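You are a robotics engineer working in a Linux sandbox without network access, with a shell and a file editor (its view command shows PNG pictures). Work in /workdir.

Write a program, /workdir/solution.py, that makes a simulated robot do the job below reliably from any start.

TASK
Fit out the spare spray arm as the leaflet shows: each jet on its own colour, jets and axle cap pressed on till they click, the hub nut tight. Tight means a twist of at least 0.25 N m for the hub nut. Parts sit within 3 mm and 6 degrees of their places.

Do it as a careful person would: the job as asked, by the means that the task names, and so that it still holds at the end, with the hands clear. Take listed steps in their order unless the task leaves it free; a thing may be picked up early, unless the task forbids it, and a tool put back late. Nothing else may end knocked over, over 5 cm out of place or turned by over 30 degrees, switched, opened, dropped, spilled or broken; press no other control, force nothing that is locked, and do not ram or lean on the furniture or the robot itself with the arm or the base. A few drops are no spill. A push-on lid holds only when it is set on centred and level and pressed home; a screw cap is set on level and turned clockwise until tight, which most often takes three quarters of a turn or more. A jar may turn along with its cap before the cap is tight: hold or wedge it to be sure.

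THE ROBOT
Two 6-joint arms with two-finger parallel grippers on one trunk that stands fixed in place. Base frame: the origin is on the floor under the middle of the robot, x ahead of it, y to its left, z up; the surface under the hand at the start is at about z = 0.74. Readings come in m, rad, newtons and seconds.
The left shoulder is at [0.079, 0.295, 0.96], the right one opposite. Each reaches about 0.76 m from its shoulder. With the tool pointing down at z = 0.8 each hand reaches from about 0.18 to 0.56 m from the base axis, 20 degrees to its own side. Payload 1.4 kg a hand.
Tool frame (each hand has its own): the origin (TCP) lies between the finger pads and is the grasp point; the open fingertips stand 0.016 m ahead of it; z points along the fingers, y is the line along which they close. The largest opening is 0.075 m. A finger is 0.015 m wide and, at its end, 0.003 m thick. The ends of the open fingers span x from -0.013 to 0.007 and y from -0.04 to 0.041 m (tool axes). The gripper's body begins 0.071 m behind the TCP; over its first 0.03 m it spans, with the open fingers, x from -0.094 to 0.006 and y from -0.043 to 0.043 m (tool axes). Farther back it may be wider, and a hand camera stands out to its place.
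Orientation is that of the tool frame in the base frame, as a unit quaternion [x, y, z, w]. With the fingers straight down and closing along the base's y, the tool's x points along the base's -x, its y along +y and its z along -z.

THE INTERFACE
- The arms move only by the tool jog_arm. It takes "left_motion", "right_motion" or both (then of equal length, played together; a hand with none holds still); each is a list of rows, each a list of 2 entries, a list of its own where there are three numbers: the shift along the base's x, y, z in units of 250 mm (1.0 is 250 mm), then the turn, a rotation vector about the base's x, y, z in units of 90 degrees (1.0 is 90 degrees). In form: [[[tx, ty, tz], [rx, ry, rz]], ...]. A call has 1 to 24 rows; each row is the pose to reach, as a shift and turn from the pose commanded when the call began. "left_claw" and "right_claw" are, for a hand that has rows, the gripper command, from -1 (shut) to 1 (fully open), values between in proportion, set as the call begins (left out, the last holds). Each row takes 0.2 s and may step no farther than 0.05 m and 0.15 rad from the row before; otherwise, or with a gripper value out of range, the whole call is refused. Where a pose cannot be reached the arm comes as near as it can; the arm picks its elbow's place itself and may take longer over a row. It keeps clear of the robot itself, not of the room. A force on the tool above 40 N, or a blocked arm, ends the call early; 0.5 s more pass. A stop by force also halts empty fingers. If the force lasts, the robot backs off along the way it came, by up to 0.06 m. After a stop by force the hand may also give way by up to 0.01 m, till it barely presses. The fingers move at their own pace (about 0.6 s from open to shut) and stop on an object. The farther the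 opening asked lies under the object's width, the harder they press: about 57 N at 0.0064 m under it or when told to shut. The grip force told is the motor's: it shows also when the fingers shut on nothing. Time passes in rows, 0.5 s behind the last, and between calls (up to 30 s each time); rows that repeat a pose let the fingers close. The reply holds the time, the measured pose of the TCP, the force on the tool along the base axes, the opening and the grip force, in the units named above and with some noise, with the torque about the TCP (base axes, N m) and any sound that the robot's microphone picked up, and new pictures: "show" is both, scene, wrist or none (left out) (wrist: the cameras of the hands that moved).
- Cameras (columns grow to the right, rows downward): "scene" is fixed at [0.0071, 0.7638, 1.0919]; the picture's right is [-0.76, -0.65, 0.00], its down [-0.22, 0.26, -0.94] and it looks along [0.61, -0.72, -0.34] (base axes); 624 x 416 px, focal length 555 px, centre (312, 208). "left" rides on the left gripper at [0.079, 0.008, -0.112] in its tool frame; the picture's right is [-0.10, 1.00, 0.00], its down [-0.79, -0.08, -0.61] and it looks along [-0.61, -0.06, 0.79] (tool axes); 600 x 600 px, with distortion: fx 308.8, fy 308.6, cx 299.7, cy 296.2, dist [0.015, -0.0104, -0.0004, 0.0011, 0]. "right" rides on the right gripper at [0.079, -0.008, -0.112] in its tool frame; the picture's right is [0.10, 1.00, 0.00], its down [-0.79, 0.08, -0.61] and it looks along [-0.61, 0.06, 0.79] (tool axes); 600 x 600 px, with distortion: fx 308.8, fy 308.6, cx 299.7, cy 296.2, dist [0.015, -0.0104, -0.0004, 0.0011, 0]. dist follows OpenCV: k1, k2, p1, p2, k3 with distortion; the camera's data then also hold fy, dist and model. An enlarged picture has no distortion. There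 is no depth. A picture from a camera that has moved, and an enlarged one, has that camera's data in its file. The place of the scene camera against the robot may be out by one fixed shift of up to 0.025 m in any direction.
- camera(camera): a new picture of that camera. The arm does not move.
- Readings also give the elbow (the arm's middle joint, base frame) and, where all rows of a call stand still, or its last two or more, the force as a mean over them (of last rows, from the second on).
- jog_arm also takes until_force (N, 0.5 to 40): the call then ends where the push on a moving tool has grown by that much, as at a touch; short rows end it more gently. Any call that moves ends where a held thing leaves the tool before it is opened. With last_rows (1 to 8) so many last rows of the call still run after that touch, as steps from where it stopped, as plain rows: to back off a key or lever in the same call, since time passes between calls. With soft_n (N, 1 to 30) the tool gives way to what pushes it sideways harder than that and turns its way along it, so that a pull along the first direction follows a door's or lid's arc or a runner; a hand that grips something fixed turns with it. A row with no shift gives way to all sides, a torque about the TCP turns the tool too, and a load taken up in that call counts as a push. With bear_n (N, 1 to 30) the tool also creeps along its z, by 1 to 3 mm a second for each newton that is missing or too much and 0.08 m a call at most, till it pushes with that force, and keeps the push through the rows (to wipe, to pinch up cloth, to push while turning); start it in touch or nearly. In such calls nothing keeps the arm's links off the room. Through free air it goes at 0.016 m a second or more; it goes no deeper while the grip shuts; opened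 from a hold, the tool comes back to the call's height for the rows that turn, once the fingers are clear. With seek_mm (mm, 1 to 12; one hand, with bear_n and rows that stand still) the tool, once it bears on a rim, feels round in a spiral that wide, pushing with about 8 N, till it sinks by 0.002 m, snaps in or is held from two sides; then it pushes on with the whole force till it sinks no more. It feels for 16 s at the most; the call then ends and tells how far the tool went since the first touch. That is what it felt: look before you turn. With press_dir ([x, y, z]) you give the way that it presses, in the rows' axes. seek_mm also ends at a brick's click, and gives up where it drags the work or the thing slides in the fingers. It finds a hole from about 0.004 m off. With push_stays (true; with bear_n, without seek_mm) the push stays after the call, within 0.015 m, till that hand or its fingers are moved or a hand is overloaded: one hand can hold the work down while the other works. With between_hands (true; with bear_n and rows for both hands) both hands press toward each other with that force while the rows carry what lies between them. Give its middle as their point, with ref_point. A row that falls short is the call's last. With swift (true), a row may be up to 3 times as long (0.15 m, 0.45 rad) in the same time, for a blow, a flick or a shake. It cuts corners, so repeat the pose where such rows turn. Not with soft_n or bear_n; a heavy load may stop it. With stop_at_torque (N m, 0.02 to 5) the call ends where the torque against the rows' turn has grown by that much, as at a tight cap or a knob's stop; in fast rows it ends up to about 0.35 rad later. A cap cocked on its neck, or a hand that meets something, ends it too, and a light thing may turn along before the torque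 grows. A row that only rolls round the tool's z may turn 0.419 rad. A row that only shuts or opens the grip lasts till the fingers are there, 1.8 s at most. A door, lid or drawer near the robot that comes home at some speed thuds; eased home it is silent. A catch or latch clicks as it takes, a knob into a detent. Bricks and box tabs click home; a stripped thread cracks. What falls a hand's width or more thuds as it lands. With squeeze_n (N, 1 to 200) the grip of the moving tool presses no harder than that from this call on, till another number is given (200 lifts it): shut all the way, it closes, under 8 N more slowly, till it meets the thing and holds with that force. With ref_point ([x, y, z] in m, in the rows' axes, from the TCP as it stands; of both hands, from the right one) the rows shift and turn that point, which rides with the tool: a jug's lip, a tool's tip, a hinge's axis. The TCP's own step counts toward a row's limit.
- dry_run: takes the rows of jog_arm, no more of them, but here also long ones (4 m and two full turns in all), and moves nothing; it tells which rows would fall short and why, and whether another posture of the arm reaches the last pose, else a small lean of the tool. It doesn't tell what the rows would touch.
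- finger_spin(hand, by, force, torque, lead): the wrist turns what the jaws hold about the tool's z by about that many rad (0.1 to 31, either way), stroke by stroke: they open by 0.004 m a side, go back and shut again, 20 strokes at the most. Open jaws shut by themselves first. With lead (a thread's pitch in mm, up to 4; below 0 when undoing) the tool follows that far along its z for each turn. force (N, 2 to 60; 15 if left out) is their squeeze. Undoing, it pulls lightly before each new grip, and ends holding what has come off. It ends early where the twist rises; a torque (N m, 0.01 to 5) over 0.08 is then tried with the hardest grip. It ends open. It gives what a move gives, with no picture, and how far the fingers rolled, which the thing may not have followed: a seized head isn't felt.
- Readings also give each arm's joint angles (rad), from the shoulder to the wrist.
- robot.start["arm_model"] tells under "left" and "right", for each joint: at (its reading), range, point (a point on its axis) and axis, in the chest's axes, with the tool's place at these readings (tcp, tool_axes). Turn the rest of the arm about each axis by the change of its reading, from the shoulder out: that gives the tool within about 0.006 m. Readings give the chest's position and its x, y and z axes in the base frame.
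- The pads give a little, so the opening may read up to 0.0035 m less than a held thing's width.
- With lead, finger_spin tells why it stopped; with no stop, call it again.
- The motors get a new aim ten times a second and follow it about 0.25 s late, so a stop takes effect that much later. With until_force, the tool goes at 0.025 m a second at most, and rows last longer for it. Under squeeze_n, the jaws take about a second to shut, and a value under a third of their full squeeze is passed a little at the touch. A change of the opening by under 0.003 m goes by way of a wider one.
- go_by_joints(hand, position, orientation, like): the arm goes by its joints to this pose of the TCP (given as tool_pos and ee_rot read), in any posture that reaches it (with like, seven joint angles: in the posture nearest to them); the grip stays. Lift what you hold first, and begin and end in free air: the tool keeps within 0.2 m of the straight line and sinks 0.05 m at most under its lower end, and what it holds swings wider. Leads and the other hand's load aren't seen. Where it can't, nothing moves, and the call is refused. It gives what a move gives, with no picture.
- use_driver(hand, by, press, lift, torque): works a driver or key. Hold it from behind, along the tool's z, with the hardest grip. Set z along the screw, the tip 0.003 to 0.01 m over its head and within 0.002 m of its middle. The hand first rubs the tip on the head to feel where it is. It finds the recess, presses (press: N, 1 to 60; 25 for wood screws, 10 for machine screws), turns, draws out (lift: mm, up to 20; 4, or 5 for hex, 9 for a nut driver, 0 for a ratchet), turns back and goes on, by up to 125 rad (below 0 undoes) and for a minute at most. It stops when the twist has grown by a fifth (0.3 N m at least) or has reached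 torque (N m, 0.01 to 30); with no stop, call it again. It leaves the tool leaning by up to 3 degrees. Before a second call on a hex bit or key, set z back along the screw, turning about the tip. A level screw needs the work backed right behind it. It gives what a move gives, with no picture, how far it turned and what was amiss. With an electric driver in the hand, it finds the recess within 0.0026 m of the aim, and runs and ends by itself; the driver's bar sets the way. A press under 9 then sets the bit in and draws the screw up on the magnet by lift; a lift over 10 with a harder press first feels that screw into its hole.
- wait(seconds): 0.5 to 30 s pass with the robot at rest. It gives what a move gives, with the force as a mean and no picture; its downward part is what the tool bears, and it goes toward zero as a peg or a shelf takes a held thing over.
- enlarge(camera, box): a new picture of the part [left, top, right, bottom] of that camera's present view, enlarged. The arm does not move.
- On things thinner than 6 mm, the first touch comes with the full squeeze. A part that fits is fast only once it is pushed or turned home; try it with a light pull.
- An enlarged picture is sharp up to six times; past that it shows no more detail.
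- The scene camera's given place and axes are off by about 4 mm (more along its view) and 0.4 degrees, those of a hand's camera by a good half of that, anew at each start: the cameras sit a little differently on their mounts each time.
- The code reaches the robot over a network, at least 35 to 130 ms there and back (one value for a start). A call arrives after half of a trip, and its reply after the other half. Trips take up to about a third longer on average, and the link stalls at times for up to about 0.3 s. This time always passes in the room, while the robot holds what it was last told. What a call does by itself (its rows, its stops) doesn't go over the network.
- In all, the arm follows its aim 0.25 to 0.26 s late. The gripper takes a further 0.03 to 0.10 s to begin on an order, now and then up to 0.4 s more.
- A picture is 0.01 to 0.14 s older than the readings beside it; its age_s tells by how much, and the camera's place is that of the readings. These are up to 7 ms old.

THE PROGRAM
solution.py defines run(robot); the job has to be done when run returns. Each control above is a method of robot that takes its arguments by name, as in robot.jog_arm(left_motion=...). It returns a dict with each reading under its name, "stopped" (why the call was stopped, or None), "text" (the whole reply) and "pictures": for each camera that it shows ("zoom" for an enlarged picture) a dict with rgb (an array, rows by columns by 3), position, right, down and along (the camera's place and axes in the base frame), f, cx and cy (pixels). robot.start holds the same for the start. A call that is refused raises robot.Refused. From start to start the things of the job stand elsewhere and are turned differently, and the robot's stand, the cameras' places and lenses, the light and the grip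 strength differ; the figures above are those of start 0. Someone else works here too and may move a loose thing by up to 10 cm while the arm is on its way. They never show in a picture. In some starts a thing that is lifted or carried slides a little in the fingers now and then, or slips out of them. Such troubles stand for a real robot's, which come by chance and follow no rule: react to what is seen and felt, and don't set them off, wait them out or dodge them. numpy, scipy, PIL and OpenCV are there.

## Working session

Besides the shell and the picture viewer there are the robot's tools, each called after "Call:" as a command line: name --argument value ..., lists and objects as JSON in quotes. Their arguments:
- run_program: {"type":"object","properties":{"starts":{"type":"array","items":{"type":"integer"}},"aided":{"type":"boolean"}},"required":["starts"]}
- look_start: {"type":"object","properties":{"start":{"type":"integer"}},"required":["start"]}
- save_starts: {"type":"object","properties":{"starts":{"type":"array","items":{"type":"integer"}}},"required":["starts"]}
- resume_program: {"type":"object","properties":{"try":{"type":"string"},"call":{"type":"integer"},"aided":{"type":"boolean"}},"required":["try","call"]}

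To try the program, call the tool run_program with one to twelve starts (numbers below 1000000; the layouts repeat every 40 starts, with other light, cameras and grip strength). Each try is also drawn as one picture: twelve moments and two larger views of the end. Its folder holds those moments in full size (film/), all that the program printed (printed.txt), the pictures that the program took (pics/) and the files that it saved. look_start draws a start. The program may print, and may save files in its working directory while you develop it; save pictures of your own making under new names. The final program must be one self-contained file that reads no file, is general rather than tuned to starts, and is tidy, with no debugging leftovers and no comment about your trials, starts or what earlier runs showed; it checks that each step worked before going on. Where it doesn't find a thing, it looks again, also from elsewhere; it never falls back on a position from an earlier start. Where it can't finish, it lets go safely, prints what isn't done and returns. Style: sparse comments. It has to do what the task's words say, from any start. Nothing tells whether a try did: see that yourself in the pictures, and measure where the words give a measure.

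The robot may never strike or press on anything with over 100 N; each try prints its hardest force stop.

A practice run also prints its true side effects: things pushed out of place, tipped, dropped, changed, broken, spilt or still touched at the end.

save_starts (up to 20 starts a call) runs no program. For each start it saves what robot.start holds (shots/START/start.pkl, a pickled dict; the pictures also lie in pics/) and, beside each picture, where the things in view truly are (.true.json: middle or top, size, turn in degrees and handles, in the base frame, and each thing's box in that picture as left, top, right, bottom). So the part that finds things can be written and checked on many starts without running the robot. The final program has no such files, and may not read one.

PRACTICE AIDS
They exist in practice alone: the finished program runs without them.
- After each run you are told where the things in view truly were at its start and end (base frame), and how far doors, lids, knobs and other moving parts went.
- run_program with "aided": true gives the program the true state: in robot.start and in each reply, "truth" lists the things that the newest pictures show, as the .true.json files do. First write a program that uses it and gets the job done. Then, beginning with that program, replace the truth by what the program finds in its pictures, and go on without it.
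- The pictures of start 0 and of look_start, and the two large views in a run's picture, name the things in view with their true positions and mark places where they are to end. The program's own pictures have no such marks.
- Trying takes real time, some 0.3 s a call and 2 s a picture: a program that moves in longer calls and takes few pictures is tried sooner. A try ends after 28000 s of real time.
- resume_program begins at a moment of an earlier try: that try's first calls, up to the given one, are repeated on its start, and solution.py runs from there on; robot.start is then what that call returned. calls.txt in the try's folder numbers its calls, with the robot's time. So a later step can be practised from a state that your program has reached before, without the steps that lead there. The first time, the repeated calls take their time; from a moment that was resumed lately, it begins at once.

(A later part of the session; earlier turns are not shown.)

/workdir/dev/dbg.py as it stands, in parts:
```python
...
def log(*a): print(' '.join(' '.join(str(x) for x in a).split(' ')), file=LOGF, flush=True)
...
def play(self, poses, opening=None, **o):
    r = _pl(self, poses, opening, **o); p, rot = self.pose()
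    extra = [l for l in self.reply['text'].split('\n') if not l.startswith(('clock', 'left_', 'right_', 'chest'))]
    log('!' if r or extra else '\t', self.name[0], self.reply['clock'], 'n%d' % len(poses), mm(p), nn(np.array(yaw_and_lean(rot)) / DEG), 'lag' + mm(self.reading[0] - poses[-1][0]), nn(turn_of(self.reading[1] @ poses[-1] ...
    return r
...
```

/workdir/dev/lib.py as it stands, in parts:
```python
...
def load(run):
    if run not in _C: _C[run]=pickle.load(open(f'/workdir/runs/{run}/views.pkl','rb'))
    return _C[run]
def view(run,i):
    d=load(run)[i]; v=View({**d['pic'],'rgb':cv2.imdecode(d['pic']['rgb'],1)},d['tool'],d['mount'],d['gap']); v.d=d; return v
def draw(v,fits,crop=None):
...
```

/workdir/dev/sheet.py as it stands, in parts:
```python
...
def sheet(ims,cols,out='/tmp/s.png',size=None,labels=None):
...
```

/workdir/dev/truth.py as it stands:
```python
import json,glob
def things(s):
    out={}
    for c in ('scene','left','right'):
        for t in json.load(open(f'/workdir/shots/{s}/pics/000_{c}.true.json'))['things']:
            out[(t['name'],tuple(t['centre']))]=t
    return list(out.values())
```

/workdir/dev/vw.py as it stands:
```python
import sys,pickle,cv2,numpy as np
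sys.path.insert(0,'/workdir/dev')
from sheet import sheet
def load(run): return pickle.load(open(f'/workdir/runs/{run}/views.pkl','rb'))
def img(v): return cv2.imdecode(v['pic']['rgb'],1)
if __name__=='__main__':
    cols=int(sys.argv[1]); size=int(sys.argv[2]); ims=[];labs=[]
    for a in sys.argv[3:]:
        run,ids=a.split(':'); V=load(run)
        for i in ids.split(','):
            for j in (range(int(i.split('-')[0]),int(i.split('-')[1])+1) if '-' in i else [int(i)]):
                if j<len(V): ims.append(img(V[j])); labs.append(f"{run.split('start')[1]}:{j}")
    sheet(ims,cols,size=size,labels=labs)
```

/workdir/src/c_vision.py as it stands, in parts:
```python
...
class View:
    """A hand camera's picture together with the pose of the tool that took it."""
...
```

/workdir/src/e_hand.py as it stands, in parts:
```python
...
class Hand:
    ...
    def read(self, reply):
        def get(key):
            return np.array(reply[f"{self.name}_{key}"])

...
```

```bash
cd /workdir && sed -i "s/if not l.startswith(('clock', 'left_', 'right_', 'chest'))\]/if not l.startswith(('clock', 'left_', 'right_', 'chest')) and 'joints allow' not in l]/" dev/dbg.py && cat > dev/lg.sh <<'E'
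#!/bin/bash
# lg.sh RUN 'from' 'to' : part of a log
sed -E "s/,? ?\"(left|right) joints allow[^\"]*\",? ?//; s/ +\[\]$//" /workdir/runs/$1/log.txt | awk "/$2/{f=1} f{print} f&&/$3/&&NR>n+1&&s{exit} f{s=1}" | cut -c1-${4:-220}
E
chmod +x dev/lg.sh; for s in 7 30; do dev/lg.sh 012_start$s '>tighten' '>fill seat.washer' | grep -E "stop_at|plan_str|part_on_post|heard"; done; echo; dev/lg.sh 012_start8 '>fill seat.washer' END | grep -vE "^! r [0-9.]+ n[0-9]+ .*gap\([0-9.]+\)$"
```

```text
 plan_strokes L seat[nut 0]  = [0.000 0.976 -0.944] 
! l 506.8 n21 (443.3,42.8,805.8) (-53.1,1.3) lag(1.7,-1.8,3.9) (-1.1,-0.7,1.0) F(6.9,-5.9,6.4) M(0.21,0.22,0.08) gap(40.7) {'stop_at_torque': 0.55}
 part_on_post v103 nut (443.3,42.6,776.7) 0.014 = fit(443.3,42.8,786.8)(-0.00,0.00,1.00) s1.00 n73 q1.00 
! l 524.0 n21 (445.4,41.4,806.2) (-53.0,0.2) lag(1.4,-2.1,2.6) (-0.5,0.3,1.0) F(7.2,-5.9,1.3) M(-0.02,-0.09,0.09) gap(40.5) {'stop_at_torque': 0.55}
 part_on_post v105 nut (446.1,43.0,776.6) 0.014 = fit(446.0,43.2,785.9)(-0.01,0.01,1.00) s1.00 n78 q1.00 
! l 541.1 n21 (448.0,42.3,805.8) (-53.0,0.4) lag(1.3,-1.9,3.0) (-0.7,0.1,1.0) F(9.3,-6.4,1.7) M(0.15,0.21,0.09) gap(40.3) {'stop_at_torque': 0.55}
 part_on_post v107 nut (448.9,43.3,776.6) 0.014 = fit(449.0,43.4,785.1)(-0.00,0.01,1.00) s1.00 n78 q1.00 
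! l 558.6 n21 (451.9,41.6,804.7) (-53.0,0.2) lag(1.4,-2.0,2.7) (-0.5,0.3,1.0) F(7.9,-5.7,0.8) M(-0.13,-0.02,0.10) gap(40.5) {'stop_at_torque': 0.55}
 part_on_post v109 nut (453.2,43.3,776.1) 0.014 = fit(453.2,43.5,783.5)(-0.00,0.01,1.00) s1.00 n78 q1.00 
! l 575.9 n21 (456.0,42.8,803.0) (-52.9,0.0) lag(1.4,-1.7,1.7) (-0.5,0.6,1.2) F(-9.1,7.4,-0.2) M(-0.05,-0.03,0.08) gap(40.7) {'stop_at_torque': 0.55}
 part_on_post v111 nut (457.6,43.1,776.2) 0.014 = fit(457.6,43.2,782.9)(-0.00,0.01,1.00) s0.99 n77 q0.99 
! l 593.0 n21 (459.2,43.2,803.0) (-52.9,0.0) lag(0.9,-0.8,2.3) (-0.3,0.4,1.2) F(-10.6,6.8,-0.9) M(-0.14,-0.05,0.08) gap(40.7) {'stop_at_torque': 0.55}
 part_on_post v113 nut (460.3,43.0,776.8) 0.014 = fit(460.3,43.1,782.7)(0.00,0.00,1.00) s1.00 n78 q1.00 
! l 610.4 n21 (461.6,42.9,802.0) (-52.9,0.3) lag(0.9,-1.4,2.1) (-0.5,0.2,1.2) F(-8.7,5.3,-0.2) M(0.15,0.12,0.00) gap(40.7) {'stop_at_torque': 0.55}
 part_on_post v115 nut (461.4,43.6,776.3) 0.014 = fit(461.4,43.7,781.0)(0.00,0.01,1.00) s1.00 n78 q1.00 
! l 627.6 n21 (464.0,43.4,801.2) (-53.0,0.3) lag(1.0,-1.7,2.7) (-0.4,0.0,1.0) F(9.9,-8.7,2.4) M(0.26,0.26,0.09) gap(40.5) {'stop_at_torque': 0.55}
 part_on_post v117 nut (463.6,44.4,776.4) 0.014 = fit(463.6,44.5,780.3)(-0.00,0.01,1.00) s1.00 n78 q1.00 
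! l 644.9 n21 (464.8,44.1,801.1) (-52.9,0.3) lag(0.7,-1.8,2.9) (-0.7,0.4,1.1) F(-10.0,6.1,-0.2) M(0.01,-0.12,0.13) gap(40.3) {'stop_at_torque': 0.55}
 part_on_post v119 nut (464.8,44.1,776.4) 0.014 = fit(464.8,44.2,779.5)(-0.00,0.01,1.00) s1.00 n78 q1.00 
! l 662.3 n21 (466.5,41.8,799.8) (-52.4,0.3) lag(1.2,-2.4,2.9) (-0.6,0.3,1.6) F(9.3,-7.1,2.4) M(0.17,0.25,0.20) gap(40.3) {'stop_at_torque': 0.55}
 part_on_post v121 nut (466.8,43.5,776.9) 0.014 = fit(467.1,43.3,778.8)(0.01,-0.00,1.00) s1.00 n72 q1.00 
! l 677.8 n21 (472.6,41.3,799.0) (45.1,0.2) lag(6.6,-1.1,2.9) (-4.7,1.1,99.1) F(6.8,-2.6,1.3) M(0.11,0.14,-0.05) gap(40.7) {'stop_at_torque': 0.55} stopped in row 4 (left hand): the torque grew by the amount asked; the c
 plan_strokes R seat[nut 0]  = [0.349 1.233 -0.687] 
! r 544.2 n21 (551.9,-112.7,803.8) (-38.9,19.4) lag(-0.8,0.0,0.1) (0.5,0.3,0.5) F(-13.0,-4.7,0.4) M(-0.01,0.11,0.11) gap(40.8) {'stop_at_torque': 0.55}
 part_on_post v122 nut (553.9,-114.0,776.0) 0.014 = fit(554.5,-114.1,786.1)(0.02,-0.00,1.00) s1.00 n78 q1.00 
! r 559.4 n21 (552.1,-112.0,805.7) (-38.6,19.7) lag(-1.2,0.2,1.9) (0.3,0.2,0.7) F(-2.6,-1.4,2.1) M(-0.03,0.19,0.09) gap(40.8) {'stop_at_torque': 0.55}
 part_on_post v124 nut (553.9,-114.0,776.0) 0.014 = fit(554.4,-114.0,785.6)(0.01,-0.00,1.00) s1.00 n76 q1.00 
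! r 574.4 n21 (551.7,-112.7,802.3) (-38.6,19.3) lag(-2.4,0.1,-0.5) (0.6,0.5,0.7) F(-0.5,0.3,-1.0) M(-0.17,0.19,0.11) gap(40.8) {'stop_at_torque': 0.55}
 part_on_post v126 nut (553.9,-114.0,776.0) 0.014 = fit(554.0,-114.0,783.5)(0.00,-0.00,1.00) s1.00 n76 q1.00 
! r 588.9 n21 (550.4,-111.0,801.5) (-38.9,19.3) lag(-2.8,0.8,-0.5) (0.2,0.8,0.4) F(-11.6,-5.4,-0.4) M(0.09,0.01,0.09) gap(40.5) {'stop_at_torque': 0.55}
 part_on_post v128 nut (553.9,-114.0,776.0) 0.014 = fit(553.9,-113.9,784.1)(-0.00,0.00,1.00) s1.00 n78 q1.00 
! r 603.1 n21 (551.4,-112.8,804.9) (-38.5,19.7) lag(-1.0,-0.8,2.2) (0.2,0.2,0.8) F(-10.9,-3.8,2.0) M(-0.12,0.21,0.07) gap(40.5) {'stop_at_torque': 0.55}
 part_on_post v130 nut (553.9,-114.0,776.0) 0.014 = fit(554.2,-114.1,782.1)(0.01,-0.02,1.00) s1.00 n76 q1.00 
! r 617.4 n21 (552.5,-113.3,802.0) (-38.6,19.6) lag(-0.8,-0.7,1.3) (0.1,0.4,0.8) F(-9.4,-2.9,1.2) M(-0.18,0.14,0.08) gap(40.5) {'stop_at_torque': 0.55}
 part_on_post v132 nut (553.9,-114.0,776.0) 0.014 = fit(554.5,-114.1,781.8)(0.02,-0.01,1.00) s1.00 n76 q1.00 
! r 631.8 n21 (552.5,-112.4,802.0) (-38.9,19.5) lag(-0.9,-0.3,1.7) (0.2,0.5,0.4) F(-12.2,-5.3,0.3) M(-0.04,0.16,0.12) gap(40.8) {'stop_at_torque': 0.55}
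 part_on_post v134 nut (555.3,-113.8,775.7) 0.014 = fit(555.2,-113.8,780.4)(-0.00,-0.00,1.00) s1.00 n76 q1.00 
! r 646.9 n21 (553.8,-112.6,799.9) (-38.7,19.5) lag(-1.0,-0.2,2.0) (0.3,0.4,0.7) F(-12.2,-5.4,3.1) M(0.15,0.09,0.08) gap(40.8) {'stop_at_torque': 0.55}
 part_on_post v136 nut (556.3,-113.6,775.9) 0.014 = fit(556.3,-113.6,779.6)(-0.00,-0.00,1.00) s1.00 n76 q1.00 
! r 661.1 n21 (554.8,-112.6,799.5) (-38.9,19.9) lag(-0.2,-0.5,1.3) (0.2,0.0,0.5) F(-4.9,-2.7,2.5) M(-0.11,0.21,0.07) gap(40.5) {'stop_at_torque': 0.55}
 part_on_post v138 nut (556.7,-113.6,775.9) 0.014 = fit(556.7,-113.6,778.7)(-0.00,-0.00,1.00) s1.00 n76 q1.00 
! r 676.2 n21 (554.7,-112.0,798.4) (-37.3,19.5) lag(-1.8,-0.2,2.1) (0.4,0.4,2.1) F(6.4,2.8,4.1) M(0.14,-0.06,0.38) gap(40.5) {'stop_at_torque': 0.55}
 part_on_post v140 nut (557.4,-113.8,775.6) 0.014 = fit(557.4,-113.8,777.6)(-0.00,-0.00,1.00) s1.00 n76 q1.00 
! r 686.3 n21 (554.4,-117.1,798.1) (63.9,19.9) lag(-0.1,-4.6,2.3) (6.9,-2.2,103.2) F(0.7,0.2,1.2) M(-0.03,-0.02,-0.06) gap(40.5) {'stop_at_torque': 0.55} stopped in row 3 (right hand): the torque grew by the amount asked

>fill seat[washer -150] t820 c784
 plan_pick washer(387.1,-343.0,751.2) w0.80 seat[washer -150] = [R -0.131 0.175 None] 
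 resting_part v124 washer (391.2,-342.5,753.6) [0.752 0.744] = fit(391.4,-341.7,749.7)(-0.00,-0.00,1.00) s0.81 n80 q0.87 
 plan_pick washer(391.4,-341.7,749.7) w1.00 seat[washer -150] = [R -0.125 0.175 None] 
 >pick R washer(391.4,-341.7,749.7) w1.00 -0.125 0.175 t826 c788
  held_part v125 washer (323.0,-163.9,799.5) (-3.2,1.2,1000.0) = fit(324.8,-162.0,797.0)(-0.03,-0.02,1.00) s0.78 n76 q0.81 
 measure_load R = None washer(-1.2,0.4,19.6)(-0.13,0.00,-0.99) w1.00
 sight_arm v126 = [(336.6,-15.4,739.9) R(-0.0,0.0,-8.5)] 
  held_part v127 washer (315.2,-163.3,799.3) (-5.6,-1.3,1000.0) = fit(315.0,-163.3,799.5)(-0.00,-0.00,1.00) s0.80 n78 q0.86 
 measure_load R = None washer(-1.1,0.5,19.4)(-0.14,-0.00,-0.99) w1.00
 sight_arm v128 = [(336.9,-15.9,739.8) R(-0.1,0.0,-8.6)] 
 push_home R seat[washer -150] (314.5,-164.2,739.9) = False foot(0.5,-0.1,33.3) h38.3 F20 TRUE(0.7,-1.8,38.6) tilt2 yaw-60 arm(341.0,-16.0)-9
  held_part v129 washer (314.4,-164.0,795.9) (4.0,-2.9,1000.0) = fit(314.3,-163.9,795.9)(0.00,-0.01,1.00) s0.82 n80 q0.88 
 measure_load R = None washer(-1.1,0.5,19.3)(-0.14,-0.00,-0.99) w1.00
 sight_arm v130 = [(336.1,-15.1,740.4) R(0.0,0.0,-8.4)] 
 push_home R seat[washer -150] (315.3,-163.1,740.3) = True foot(0.9,0.3,13.6) h16.9 F13 TRUE(1.6,-0.6,18.6) tilt2 yaw-60 arm(341.0,-16.0)-9
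  sight_arm v131 = [(335.8,-15.8,740.2) R(-0.0,-0.0,-8.3)] 
  part_on_post v132 washer (314.2,-164.3,758.3) 0.029 = fit(314.2,-163.7,757.8)(0.00,-0.00,1.00) s0.79 n78 q0.85 
 find_on seat[washer -150] = [R washer(314.2,-163.7,757.8) w1.00 (314.2,-164.3,740.3)] (-0.0,0.6,17.5)TRUE(-1.2,0.4,17.6) tilt0 yaw-60 arm(341.0,-17.0)-8
>fill seat[disc -150] t868 c837
 plan_pick disc(561.7,-363.5,739.5) w0.93 seat[disc -150] = [R -0.126 0.175 None] 
 resting_part v134 disc (570.7,-362.8,746.5) [0.740] = fit(572.0,-362.0,739.3)(0.00,-0.00,1.00) s0.91 n100 q0.94 
 plan_pick disc(572.0,-362.0,739.3) w1.00 seat[disc -150] = [R -0.121 0.175 None] 
 >pick R disc(572.0,-362.0,739.3) w1.00 -0.121 0.175 t874 c841
  held_part v135 disc (313.2,-165.1,799.5) (-3.6,0.0,1000.0) = fit(312.3,-165.2,799.0)(0.00,-0.01,1.00) s0.86 n76 q0.90 
 measure_load R = None disc(2.5,0.3,18.8)(-0.18,-0.01,-0.98) w1.00
 sight_arm v136 = [(336.4,-16.7,739.8) R(-0.1,-0.0,-8.4)] 
 push_home R seat[disc -150] (314.4,-165.0,740.1) = True foot(0.5,0.1,21.7) h28.3 F26 TRUE(-1.0,-0.6,23.0) tilt0 yaw-20 arm(342.0,-17.0)-8
  sight_arm v137 = [(337.0,-17.0,740.2) R(-0.1,-0.1,-8.4)] 
  part_on_post v138 disc (314.9,-165.4,763.3) 0.024 = fit(315.5,-165.0,764.3)(0.00,-0.00,1.00) s1.00 n95 q1.00 
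 find_on seat[disc -150] = [R disc(315.5,-165.0,764.3) w1.00 (315.0,-165.4,740.3)] (0.5,0.4,24.0)TRUE(-1.0,-0.6,23.0) tilt0 yaw-20 arm(342.0,-17.0)-8
>fill seat[cap -150] t901 c869
 plan_pick cap(471.7,-397.7,741.1) w0.53 seat[cap -150] = [R -0.058 0.175 None] 
 resting_part v140 cap (471.5,-395.1,748.6) [0.744] = fit(470.9,-394.4,740.7)(0.00,-0.00,1.00) s0.97 n119 q0.77 
 plan_pick cap(470.9,-394.4,740.7) w1.00 seat[cap -150] = [R -0.051 0.175 None] 
 >pick R cap(470.9,-394.4,740.7) w1.00 -0.051 0.175 t907 c873
  held_part v141 cap (314.0,-164.1,800.1) (-1.2,-4.3,1000.0) = fit(313.4,-163.9,801.1)(0.01,-0.00,1.00) s0.97 n60 q0.98 
 measure_load R = None cap(1.9,0.4,19.3)(-0.19,-0.00,-0.98) w1.00
 sight_arm v142 = [(336.5,-16.3,739.9) R(-0.1,-0.1,-8.4)] 
! r 925.3 n1 (314.0,-165.8,795.8) (18.3,10.0) lag(0.2,-0.2,2.4) (-0.1,-0.0,0.3) F(-4.9,-1.3,12.7) M(-0.07,0.05,-0.03) gap(20.8)   ['heard: snap']
 push_home R seat[cap -150] (314.7,-164.7,740.0) = True foot(0.5,-0.4,35.8) h40.2 F18 TRUE(-1.0,-0.6,38.5) tilt0 yaw-43 arm(342.0,-17.0)-8
  sight_arm v143 = [(336.6,-16.5,740.3) R(-0.0,-0.1,-8.3)] 
  part_on_post v144 cap (314.8,-164.9,778.3) 0.009 = fit(315.1,-164.5,777.7)(0.01,0.00,1.00) s0.95 n115 q0.79 
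 find_on seat[cap -150] = [R cap(315.1,-164.5,777.7) w1.00 (314.8,-164.9,740.3)] (0.3,0.4,37.4)TRUE(-1.0,-0.6,38.5) tilt0 yaw-43 arm(342.0,-17.0)-8
END cpu 79 clock 934
```

```bash
cd /workdir && dev/lg.sh 012_start7 '>fill seat.disc' '>set_down'; cat runs/012_start8/printed.txt | tail -5; ls runs/012_start8; tail -5 runs/012_start8/calls.txt
```

```text
>fill seat[disc -150] t742 c575
 plan_pick disc(349.0,-317.9,742.6) w1.00 seat[disc -150] = [R -0.062 0.175 None] 
! r 745.5 n11 (347.0,-319.5,820.4) (-3.3,9.7) lag(-0.4,-1.7,-1.0) (-0.1,0.3,0.2) F(4.5,0.0,-1.3) M(-0.04,0.06,-0.02) gap(74.7)
! r 747.5 n4 (348.5,-321.5,793.7) (-3.3,10.0) lag(0.1,-1.6,0.9) (0.1,0.0,0.2) F(0.8,0.1,2.6) M(-0.01,0.06,-0.06) gap(68.6)
 resting_part v131 disc (350.0,-320.0,749.6) [0.744] = fit(349.9,-320.6,743.5)(-0.00,-0.00,1.00) s0.93 n104 q0.95 
 plan_pick disc(349.9,-320.6,743.5) w1.00 seat[disc -150] = [R -0.071 0.175 None] 
 >pick R disc(349.9,-320.6,743.5) w1.00 -0.071 0.175 t748 c579
! r 750.0 n5 (348.6,-321.1,767.7) (-3.5,9.9) lag(0.4,-0.6,0.5) (0.1,0.1,0.5) F(0.3,0.1,1.6) M(0.02,0.10,0.06) gap(68.6)
! r 750.8 n1 (348.1,-320.8,763.7) (-3.5,9.8) lag(0.0,-0.7,-0.5) (0.1,0.2,0.5) F(-0.5,-0.5,1.7) M(0.03,0.06,0.04) gap(68.6)
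! r 751.7 n1 (348.2,-321.5,762.3) (-3.7,9.8) lag(0.0,-1.6,-0.4) (0.1,0.2,0.4) F(-0.2,0.3,2.2) M(0.02,0.02,0.03) gap(68.6)
! r 753.2 n1 (348.8,-321.3,762.1) (-3.5,10.0) lag(0.6,-1.4,-0.6) (0.1,-0.0,0.5) F(-1.5,0.5,1.0) M(-0.02,-0.04,0.03) gap(54.9)
! r 754.5 n3 (348.5,-320.7,779.3) (-3.4,9.9) lag(0.5,-0.8,-3.3) (0.1,0.1,0.6) F(0.1,-0.5,-2.8) M(-0.02,-0.03,0.03) gap(54.9)
! r 757.6 n12 (451.1,-110.1,817.9) (46.4,9.9) lag(1.1,-0.5,0.0) (0.0,-0.1,0.3) F(-5.0,-2.2,0.9) M(-0.02,-0.02,-0.03) gap(54.9)
  held_part v132 disc (452.3,-109.0,799.0) (-2.3,-0.2,1000.0) = fit(452.6,-108.5,800.0)(-0.01,-0.00,1.00) s0.80 n68 q0.86 
 measure_load R = None disc(0.9,0.1,18.0)(-0.16,0.00,-0.99) w1.00
 sight_arm v133 = None 
! r 760.6 n9 (442.6,25.4,945.9) (40.0,21.3) lag(2.0,-0.5,-0.1) (0.3,-0.2,0.5) F(-6.3,-5.8,-2.2) M(0.07,-0.02,0.06) gap(54.9)
 sight_arm v134 = [(471.9,39.4,739.6) R(-0.1,0.0,-7.9)] 
! r 763.4 n9 (449.5,-112.9,817.3) (46.3,9.7) lag(-0.4,-2.9,0.3) (0.2,-0.2,0.3) F(0.6,0.1,0.9) M(-0.02,0.03,0.00) gap(54.9)
  held_part v135 disc (450.9,-111.3,799.4) (-4.1,-1.5,1000.0) = fit(450.9,-111.4,799.4)(-0.00,-0.00,1.00) s0.80 n68 q0.86 
 measure_load R = None disc(1.0,0.1,18.0)(-0.16,0.00,-0.99) w1.00
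 sight_arm v136 = None 
! r 766.6 n10 (441.0,25.8,945.3) (40.2,20.9) lag(0.2,-0.1,-0.6) (0.1,0.2,0.6) F(4.9,3.1,1.5) M(0.03,0.02,0.05) gap(54.9)
 sight_arm v137 = [(472.0,40.0,740.2) R(0.0,-0.0,-7.9)] 
! r 769.3 n9 (451.3,-110.8,818.1) (46.0,9.5) lag(1.3,-0.7,1.3) (0.0,-0.1,-0.1) F(-0.3,0.3,1.9) M(-0.05,0.02,-0.03) gap(54.9)
  held_part v138 disc (452.7,-109.2,800.3) (-1.5,-0.2,1000.0) = fit(452.7,-109.2,800.3)(-0.00,-0.00,1.00) s0.82 n70 q0.88 
 measure_load R = None disc(1.0,0.1,17.9)(-0.16,0.00,-0.99) w1.00
 sight_arm v139 = None 
! r 772.3 n9 (440.9,25.3,945.4) (40.3,21.3) lag(0.1,-0.5,-0.6) (0.2,-0.2,0.7) F(-9.2,-7.4,-3.9) M(0.07,-0.01,0.06) gap(54.9)
 sight_arm v140 = [(471.8,39.8,739.7) R(-0.0,0.0,-7.9)] 
! r 775.1 n9 (450.7,-113.4,816.0) (46.1,9.6) lag(0.6,-3.4,-0.9) (0.1,-0.0,0.0) F(2.3,0.2,1.4) M(-0.07,0.04,-0.02) gap(54.9)
  held_part v141 disc (452.0,-111.8,798.1) (-0.8,-2.0,1000.0) = fit(452.0,-111.9,798.2)(-0.00,-0.00,1.00) s0.82 n70 q0.88 
 measure_load R = None disc(1.0,0.1,17.9)(-0.16,0.00,-0.99) w1.00
 sight_arm v142 = None 
! r 778.3 n10 (439.4,25.1,944.8) (40.1,20.9) lag(-1.4,-0.7,-1.1) (0.1,0.2,0.5) F(5.7,5.0,2.2) M(0.03,0.03,0.03) gap(54.9)
 sight_arm v143 = [(471.9,40.1,740.3) R(0.0,-0.0,-7.8)] 
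! r 781.1 n9 (451.5,-111.1,817.9) (46.1,9.4) lag(1.4,-1.1,1.0) (-0.0,0.0,0.0) F(-0.3,-1.0,1.7) M(-0.04,0.03,-0.05) gap(54.9)
  held_part v144 disc (452.8,-109.6,800.0) (0.4,1.0,1000.0) = fit(452.8,-109.7,800.0)(0.00,0.00,1.00) s0.81 n69 q0.87 
 measure_load R = None disc(1.0,0.1,17.9)(-0.17,0.00,-0.99) w1.00
 sight_arm v145 = None 
! r 784.0 n9 (441.0,25.8,946.3) (40.1,21.5) lag(0.2,0.1,0.3) (0.4,-0.3,0.5) F(-2.1,-2.6,-0.9) M(0.07,-0.03,0.05) gap(54.9)
 sight_arm v146 = [(471.8,39.8,739.8) R(-0.0,0.0,-7.8)] 
 >free_hands  t784 c609
  >set_down R R t784 c609
calls.txt
film
film.png
fits.pkl
log.txt
pics
printed.txt
solution.py
views.pkl
894 928.0 s jog_arm
895 929.4 s jog_arm
896 929.5 s camera
897 929.6 s enlarge
898 933.8 s jog_arm
```

```bash
cd /workdir && ls runs/012_start7/pics | head -8; ls runs/012_start7/pics | wc -l; du -sh runs/012_start7; python3 - <<'E'
import pickle
V=pickle.load(open('/workdir/runs/012_start7/views.pkl','rb'))
print(len(V),[(v['call'],v['hand'],round(v['pic']['f'])) for v in V[:8]], [(v['call'],v['hand'],round(v['pic']['f'])) for v in V[130:134]])
E
ls runs/012_start7/pics | grep -E "^(58|59)"
```

```text
000_left.json
000_left.png
000_right.json
000_right.png
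000_scene.json
000_scene.png
005_right.json
005_right.png
670
167M	runs/012_start7
334 [(0, 'left', 309), (0, 'right', 309), (4, 'right', 309), (6, 'right', 309), (8, 'right', 309), (10, 'right', 309), (12, 'right', 309), (14, 'right', 309)] [(577, 'right', 309), (579, 'right', 1066), (586, 'right', 956), (587, 'right', 309)]
587_zoom.json
587_zoom.png
588_right.json
588_right.png
```

```bash
cd /workdir && head -7 runs/012_start7/calls.txt; python3 - <<'E'
import re
s=open('dev/lib.py').read()
s=s.replace("""def view(run,i):
    d=load(run)[i]; v=View({**d['pic'],'rgb':cv2.imdecode(d['pic']['rgb'],1)}""","""from vw import img
def view(run,i):
    d=load(run)[i]; v=View({**d['pic'],'rgb':img(run,d)}""")
open('dev/lib.py','w').write(s)
s=open('dev/vw.py').read()
s=s.replace("def img(v): return cv2.imdecode(v['pic']['rgb'],1)","""def img(run,v):
    if v['pic']['rgb'] is not None: return cv2.imdecode(v['pic']['rgb'],1)
    n=v['call']+(v['call']>0); name=v['hand'] if v['pic']['f']<400 else 'zoom'
    return cv2.imread(f'/workdir/runs/{run}/pics/{n:03d}_{name}.png')[...,::-1].copy()""").replace("img(V[j])","img(run,V[j])")
open('dev/vw.py','w').write(s)
E
cat dev/sheet.py; python3 dev/vw.py 3 500 012_start7:133,132 012_start30:121,122 012_start8:127,136
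```

```text
1 3.3 s jog_arm
2 6.0 s jog_arm
3 10.5 s jog_arm
4 10.6 s camera
5 13.3 s jog_arm
6 13.5 s camera
7 16.5 s jog_arm
import sys,pickle,numpy as np,cv2
from PIL import Image
def sheet(ims,cols,out='/tmp/s.png',size=None,labels=None):
    ims=[np.ascontiguousarray(i) for i in ims]
    if size: ims=[cv2.resize(i,size if isinstance(size,tuple) else (size,size),interpolation=cv2.INTER_AREA) for i in ims]
    if labels:
        ims=[i.copy() for i in ims]
        for i,l in zip(ims,labels):
            cv2.putText(i,str(l),(3,13),0,.45,(0,0,0),3); cv2.putText(i,str(l),(3,13),0,.45,(255,255,0),1)
    while len(ims)%cols: ims.append(ims[0]*0)
    Image.fromarray(np.vstack([np.hstack(ims[i:i+cols]) for i in range(0,len(ims),cols)])).save(out)[ WARN:0@0.096] global loadsave.cpp:275 findDecoder imread_('/workdir/runs/012_start30/pics/504_right.png'): can't open/read file: check file path/integrity
Traceback (most recent call last):
  File "/workdir/dev/vw.py", line 15, in <module>
    if j<len(V): ims.append(img(run,V[j])); labs.append(f"{run.split('start')[1]}:{j}")
                            ~~~^^^^^^^^^^
  File "/workdir/dev/vw.py", line 8, in img
    return cv2.imread(f'/workdir/runs/{run}/pics/{n:03d}_{name}.png')[...,::-1].copy()
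           ~~~~~~~~~~~~~~~~~~~~~~~~~~~~~~~~~~~~~~~~~~~~~~~~~~~~~~~~~~^^^^^^^^^^
TypeError: 'NoneType' object is not subscriptable
```

View /tmp/s.png

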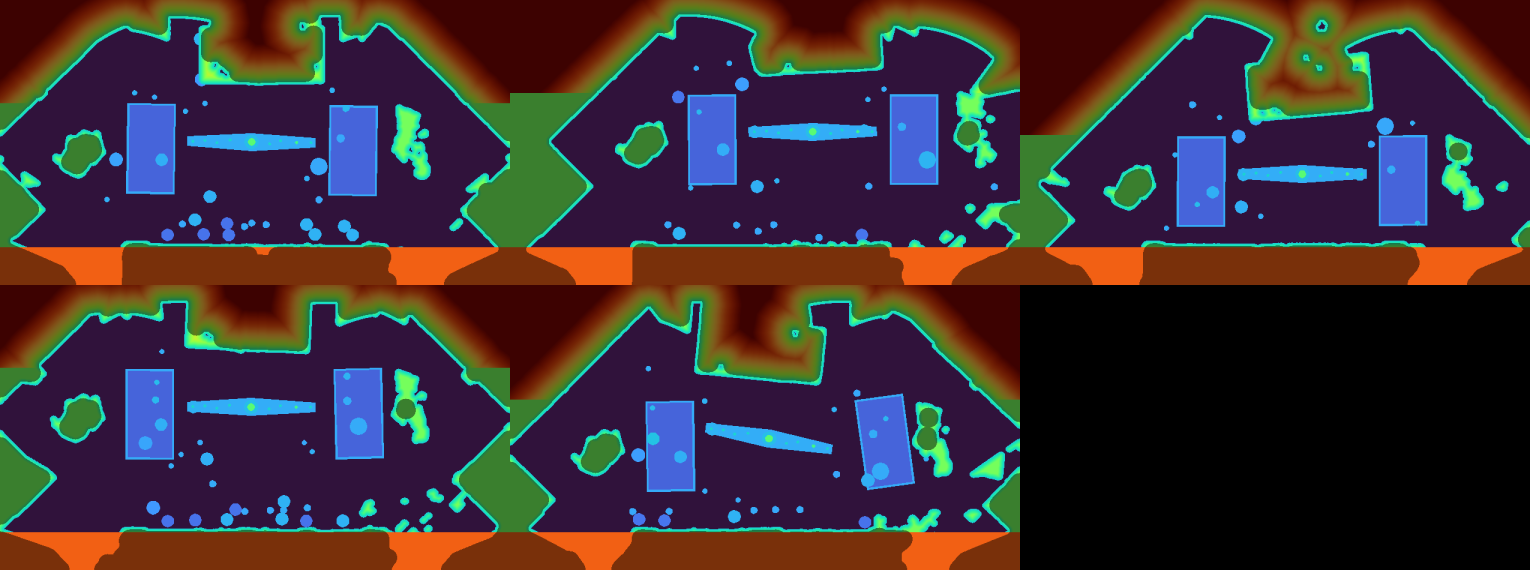

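```bash
cd /workdir && cat > dev/vw.py <<'E'
import sys,pickle,cv2,glob,os,numpy as np
sys.path.insert(0,'/workdir/dev')
from sheet import sheet
_F={}
def files(run):
    if run not in _F: _F[run]=sorted((f for f in glob.glob(f'/workdir/runs/{run}/pics/*.png') if 'scene' not in f),key=lambda f:(int(os.path.basename(f).split('_')[0]),f))
    return _F[run]
def img(run,i): return cv2.imread(files(run)[i])[...,::-1].copy()
if __name__=='__main__':
    cols=int(sys.argv[1]); size=int(sys.argv[2]); ims=[];labs=[]
    if os.path.exists('/tmp/s.png'): os.remove('/tmp/s.png')
    for a in sys.argv[3:]:
        run,ids=a.split(':')
        for i in ids.split(','):
            for j in (range(int(i.split('-')[0]),int(i.split('-')[1])+1) if '-' in i else [int(i)]):
                if j<len(files(run)): ims.append(img(run,j)); labs.append(f"{run.split('start')[1]}:{j}")
    sheet(ims,cols,size=size,labels=labs)
E
sed -i "s/img(run,d)/img(run,i)/" dev/lib.py; python3 dev/vw.py 3 500 012_start7:133,132 012_start30:121,122 012_start8:127,136
```

```text
(no output)
```

View /tmp/s.png

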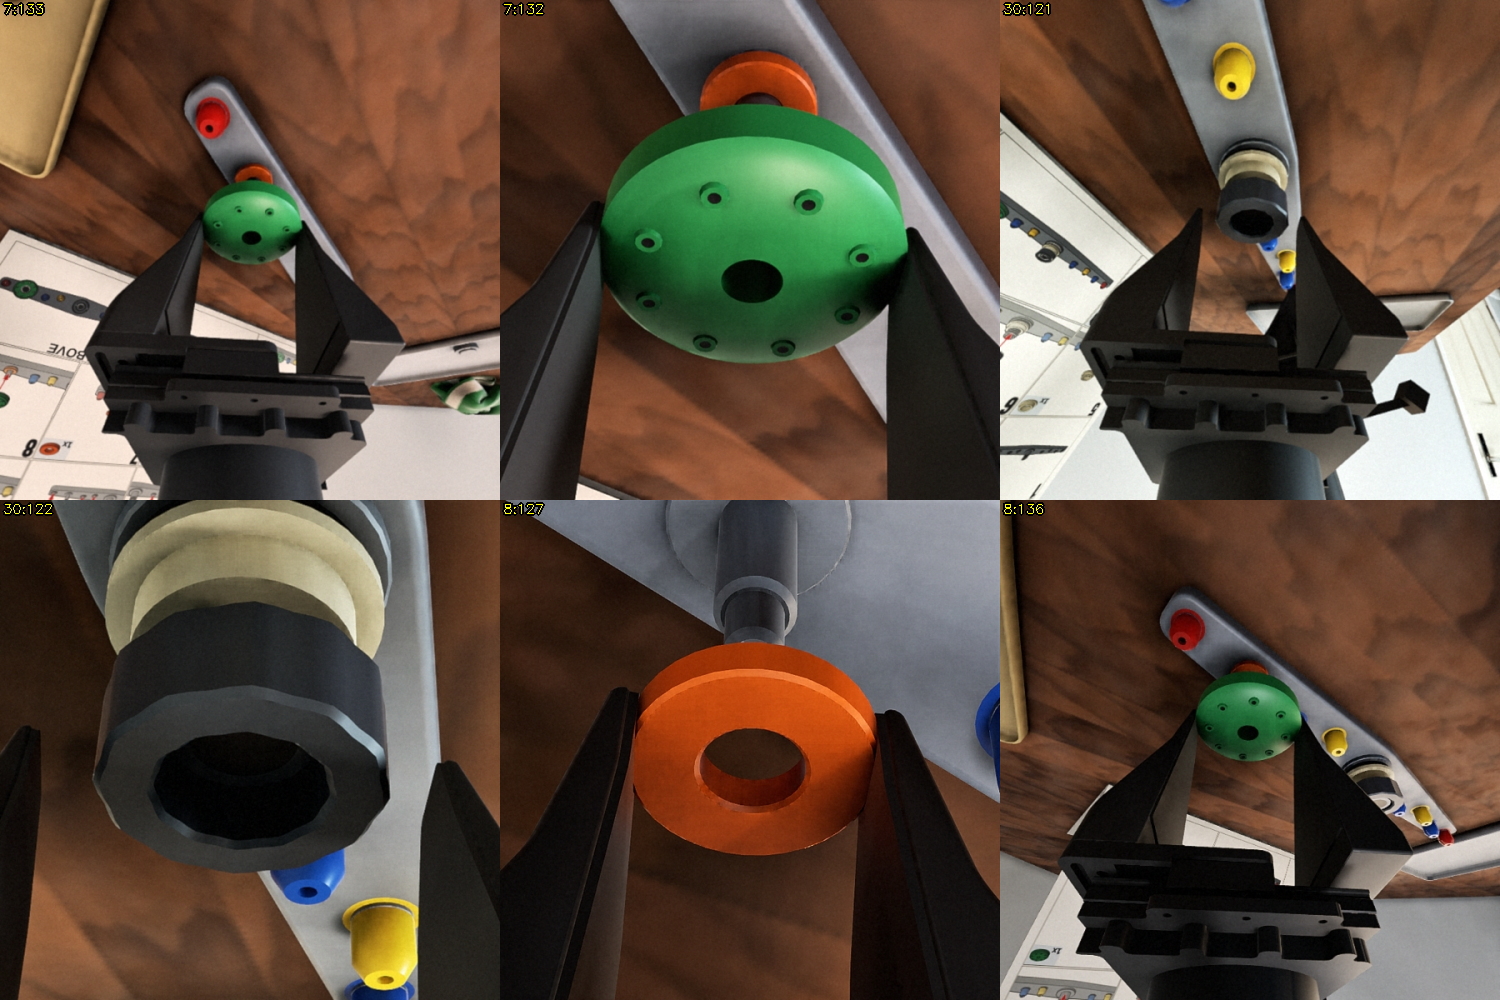

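```bash
cd /workdir && python3 - <<'E'
import sys; sys.path.insert(0,'dev')
from truth import things
for t in things(8): print(t['name'],t.get('size'),t['centre'])
E
for s in 8 30; do grep -E "(resting_part|held_part|part_on_post) v[0-9]+ (cap|washer|disc|seal|bush)" runs/012_start$s/log.txt | awk '{print $1,$2,$3,$(NF-2),$NF}' | tr '\n' ';'; echo; done;  python3 dev/vw.py 4 380 012_start8:140,141,144,138,132,124,134,129
```

```text
spare spray arm [0.426, 0.058, 0.053] [0.373, -0.021, 0.766]
hub seal [0.04, 0.04, 0.006] [0.315, 0.283, 0.755]
bearing bush [0.044, 0.044, 0.012] [0.388, 0.332, 0.75]
thrust washer [0.026, 0.026, 0.005] [0.396, -0.343, 0.754]
spray disc [0.056, 0.056, 0.014] [0.575, -0.364, 0.747]
red spray jet [0.016, 0.016, 0.016] [0.224, 0.169, 0.748]
blue spray jet [0.016, 0.016, 0.016] [0.188, 0.102, 0.748]
yellow spray jet [0.016, 0.016, 0.016] [0.506, -0.246, 0.748]
blue spray jet [0.016, 0.016, 0.016] [0.195, 0.206, 0.748]
yellow spray jet [0.016, 0.016, 0.016] [0.484, 0.192, 0.748]
blue spray jet [0.016, 0.016, 0.016] [0.228, -0.29, 0.748]
red spray jet [0.016, 0.016, 0.016] [0.309, 0.441, 0.748]
hub nut [0.042, 0.042, 0.017] [0.46, 0.293, 0.752]
axle cap [0.022, 0.022, 0.015] [0.475, -0.397, 0.752]
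grey narrow tray [0.16, 0.3, 0.015] [0.352, 0.317, 0.747]
beige narrow tray [0.16, 0.3, 0.015] [0.359, -0.384, 0.747]
resting_part v83 seal s0.99 q0.99;resting_part v84 seal s1.00 q1.00;held_part v85 seal s0.83 q0.88;part_on_post v88 seal s0.82 q0.83;resting_part v90 bush s0.74 q0.82;held_part v91 bush s0.71 q0.80;part_on_post v94 bush s0.71 q0.80;resting_part v124 washer s0.81 q0.87;held_part v125 washer s0.78 q0.81;held_part v127 washer s0.80 q0.86;held_part v129 washer s0.82 q0.88;part_on_post v132 washer s0.79 q0.85;resting_part v134 disc s0.91 q0.94;held_part v135 disc s0.86 q0.90;part_on_post v138 disc s1.00 q1.00;resting_part v140 cap s0.97 q0.77;held_part v141 cap s0.97 q0.98;part_on_post v144 cap s0.95 q0.79;
resting_part v90 seal s1.00 q1.00;held_part v91 seal s1.00 q1.00;held_part v93 seal s1.00 q1.00;held_part v95 seal s1.00 q1.00;held_part v97 seal s1.00 q1.00;held_part v99 seal s0.99 q0.99;held_part v101 seal s0.98 q0.98;part_on_post v104 seal s0.68 q0.78;resting_part v106 bush s0.69 q0.78;held_part v107 bush s0.74 q0.82;held_part v109 bush s0.73 q0.81;part_on_post v112 bush s0.68 q0.77;resting_part v142 washer s0.82 q0.87;held_part v143 washer s0.79 q0.85;part_on_post v146 washer s0.76 q0.83;resting_part v148 disc s0.92 q0.94;held_part v149 disc s0.85 q0.90;part_on_post v152 disc s0.99 q0.99;resting_part v154 cap s0.97 q0.98;held_part v155 cap s0.95 q0.75;held_part v158 cap s1.00 q1.00;part_on_post v162 cap s0.91 q0.72;
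```

View /tmp/s.png

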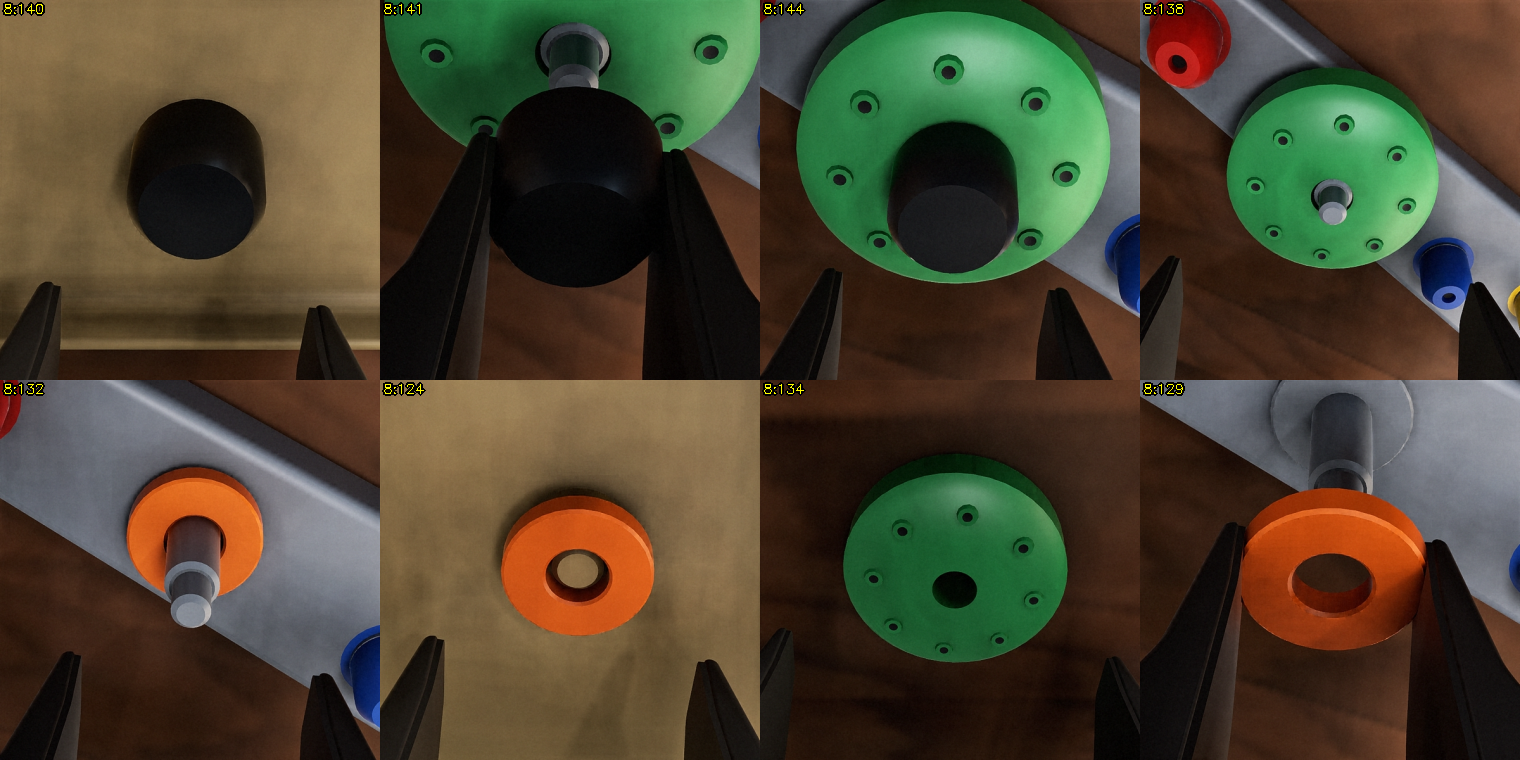

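```bash
cd /workdir && for s in 8 7 30; do echo == $s; grep -E "push_home" runs/012_start$s/log.txt | sed -E 's/ *push_home //; s/seat//; s/\([0-9.,-]+\) =/=/; s/yaw-?[0-9]+//g' | cut -c1-150; done
```

```text
== 8
L [red jet 195] = True foot(0.1,-0.1,16.3) h18.7 F10 TRUE(0.0,-0.0,18.0) tilt0  arm(373.0,-21.0)0
L [blue jet 155] = True foot(-0.9,1.1,16.3) h18.9 F11 TRUE(-1.0,0.0,18.0) tilt1  arm(373.0,-21.0)0
L [yellow jet 115] = True foot(0.0,-0.3,16.5) h18.9 F9 TRUE(-1.0,0.0,18.0) tilt0  arm(372.0,-21.0)0
L [blue jet 72] = True foot(-1.2,-0.1,17.4) h20.2 F11 TRUE(-1.0,-0.0,18.0) tilt0  arm(372.0,-20.0)0
R [yellow jet -60] = True foot(-0.1,0.5,15.4) h19.1 F15 TRUE(1.0,0.0,18.0) tilt1  arm(372.0,-21.0)0
R [blue jet -97] = True foot(0.1,-0.4,15.8) h18.4 F10 TRUE(1.0,0.0,18.0) tilt0  arm(372.0,-21.0)0
R [red jet -197] = True foot(0.2,1.1,15.5) h17.9 F10 TRUE(1.0,0.5,18.0) tilt1  arm(372.0,-21.0)0
L [seal 0] = True foot(0.7,0.1,22.7) h24.8 F8 TRUE(0.0,-1.0,24.0) tilt0  arm(372.0,-20.0)0
L [bush 0] = True foot(0.5,0.3,25.9) h27.7 F7 TRUE(0.0,0.0,26.0) tilt0  arm(372.0,-21.0)0
L [nut 0] = True foot(0.0,0.8,46.1) h48.1 F8 TRUE(0.0,0.0,47.5) tilt0  arm(372.0,-20.0)0
R [washer -150] = False foot(0.5,-0.1,33.3) h38.3 F20 TRUE(0.7,-1.8,38.6) tilt2  arm(341.0,-16.0)-9
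R [washer -150] = True foot(0.9,0.3,13.6) h16.9 F13 TRUE(1.6,-0.6,18.6) tilt2  arm(341.0,-16.0)-9
R [disc -150] = True foot(0.5,0.1,21.7) h28.3 F26 TRUE(-1.0,-0.6,23.0) tilt0  arm(342.0,-17.0)-8
R [cap -150] = True foot(0.5,-0.4,35.8) h40.2 F18 TRUE(-1.0,-0.6,38.5) tilt0  arm(342.0,-17.0)-8
== 7
L [red jet 195] = True foot(0.2,0.6,16.6) h19.3 F11 TRUE(0.0,0.0,18.0) tilt0  arm(444.0,49.0)0
L [blue jet 155] = True foot(-0.3,-0.2,15.7) h19.3 F14 TRUE(0.0,-0.0,18.0) tilt2  arm(444.0,49.0)0
L [yellow jet 115] = True foot(-0.2,0.1,15.9) h19.1 F13 TRUE(-0.0,0.0,18.0) tilt0  arm(444.0,49.0)0
L [blue jet 72] = True foot(2.4,-0.4,16.6) h20.3 F15 TRUE(0.0,-0.0,18.0) tilt1  arm(446.0,48.0)0
R [yellow jet -60] = True foot(-0.4,0.1,15.0) h18.9 F15 TRUE(-0.0,0.0,18.0) tilt0  arm(446.0,48.0)0
R [blue jet -97] = True foot(0.3,-0.8,15.2) h17.5 F9 TRUE(0.0,0.0,18.0) tilt0  arm(446.0,48.0)0
L [red jet -197] = True foot(4.2,-4.7,16.2) h18.5 F9 TRUE(2.0,-0.5,18.0) tilt2  arm(448.0,43.0)0
L [seal 0] = True foot(0.1,0.6,22.4) h24.2 F7 TRUE(0.0,0.0,23.0) tilt1  arm(447.0,45.0)0
L [bush 0] = True foot(-0.5,0.5,25.1) h28.0 F11 TRUE(0.0,0.0,26.0) tilt1  arm(447.0,45.0)0
L [nut 0] = True foot(-0.3,-0.1,46.2) h49.2 F12 TRUE(-1.0,0.0,47.5) tilt1  arm(448.0,45.0)0
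R [washer -150] = False foot(0.6,-0.3,34.5) h36.8 F9 TRUE(-0.1,-0.5,37.6) tilt0  arm(478.0,45.0)-8
R [washer -150] = True foot(1.6,0.5,14.5) h16.9 F10 TRUE(0.9,-0.3,18.6) tilt1  arm(478.0,45.0)-8
== 30
L [red jet 195] = True foot(0.4,0.4,16.0) h18.4 F10 TRUE(0.0,0.0,18.0) tilt0  arm(515.0,-92.0)0
L [blue jet 155] = True foot(-0.7,1.0,13.9) h17.3 F14 TRUE(-1.0,0.0,18.0) tilt0  arm(515.0,-92.0)0
L [yellow jet 115] = True foot(0.1,-0.5,15.5) h18.2 F11 TRUE(-0.0,-0.0,18.0) tilt0  arm(515.0,-92.0)0
L [blue jet 72] = True foot(2.4,-1.3,16.0) h18.4 F10 TRUE(0.0,0.0,18.0) tilt1  arm(518.0,-94.0)0
R [yellow jet -60] = True foot(0.2,-0.7,15.4) h17.9 F10 TRUE(-1.0,0.0,17.0) tilt0  arm(518.0,-93.0)0
R [blue jet -97] = False foot(0.8,0.7,22.5) h25.5 F12 TRUE(1.0,-2.0,26.0) tilt0  arm(518.0,-93.0)0
R [blue jet -97] = True foot(-0.3,0.1,15.0) h18.1 F13 TRUE(-1.0,0.0,18.0) tilt0  arm(518.0,-93.0)0
R [red jet -197] = True foot(0.8,0.4,14.8) h17.3 F10 TRUE(-1.0,-0.5,18.0) tilt1  arm(518.0,-93.0)0
L [seal 0] = False foot(5.1,-3.6,50.6) h52.6 F8 TRUE(-3.0,0.0,53.0) tilt2  arm(524.0,-97.0)0
L [seal 0] = False foot(1.2,-1.4,51.9) h53.8 F8 TRUE(-3.0,1.0,53.0) tilt1  arm(527.0,-100.0)0
L [seal 0] = False foot(5.0,-4.5,48.9) h51.0 F8 TRUE(-3.0,2.0,53.0) tilt2  arm(534.0,-106.0)0
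L [seal 0] = True foot(3.4,-4.3,20.5) h22.5 F8 TRUE(1.0,0.0,22.0) tilt3  arm(540.0,-110.0)0
L [bush 0] = True foot(3.9,-4.3,22.1) h24.3 F9 TRUE(0.0,-1.0,26.0) tilt1  arm(548.0,-116.0)0
R [nut 0] = True foot(-0.5,0.7,46.7) h48.8 F8 TRUE(0.0,0.0,46.5) tilt0  arm(548.0,-117.0)0
R [washer -150] = True foot(0.1,-0.4,16.7) h19.7 F12 TRUE(-0.4,-0.0,18.6) tilt0  arm(553.0,-117.0)-1
R [disc -150] = True foot(-0.5,1.1,22.6) h24.7 F8 TRUE(-0.4,-0.0,23.0) tilt1  arm(553.0,-118.0)-1
R [cap -150] = True foot(13.8,2.4,36.2) h38.9 F11 TRUE(1.3,0.0,38.5) tilt2  arm(536.0,-75.0)-7
```

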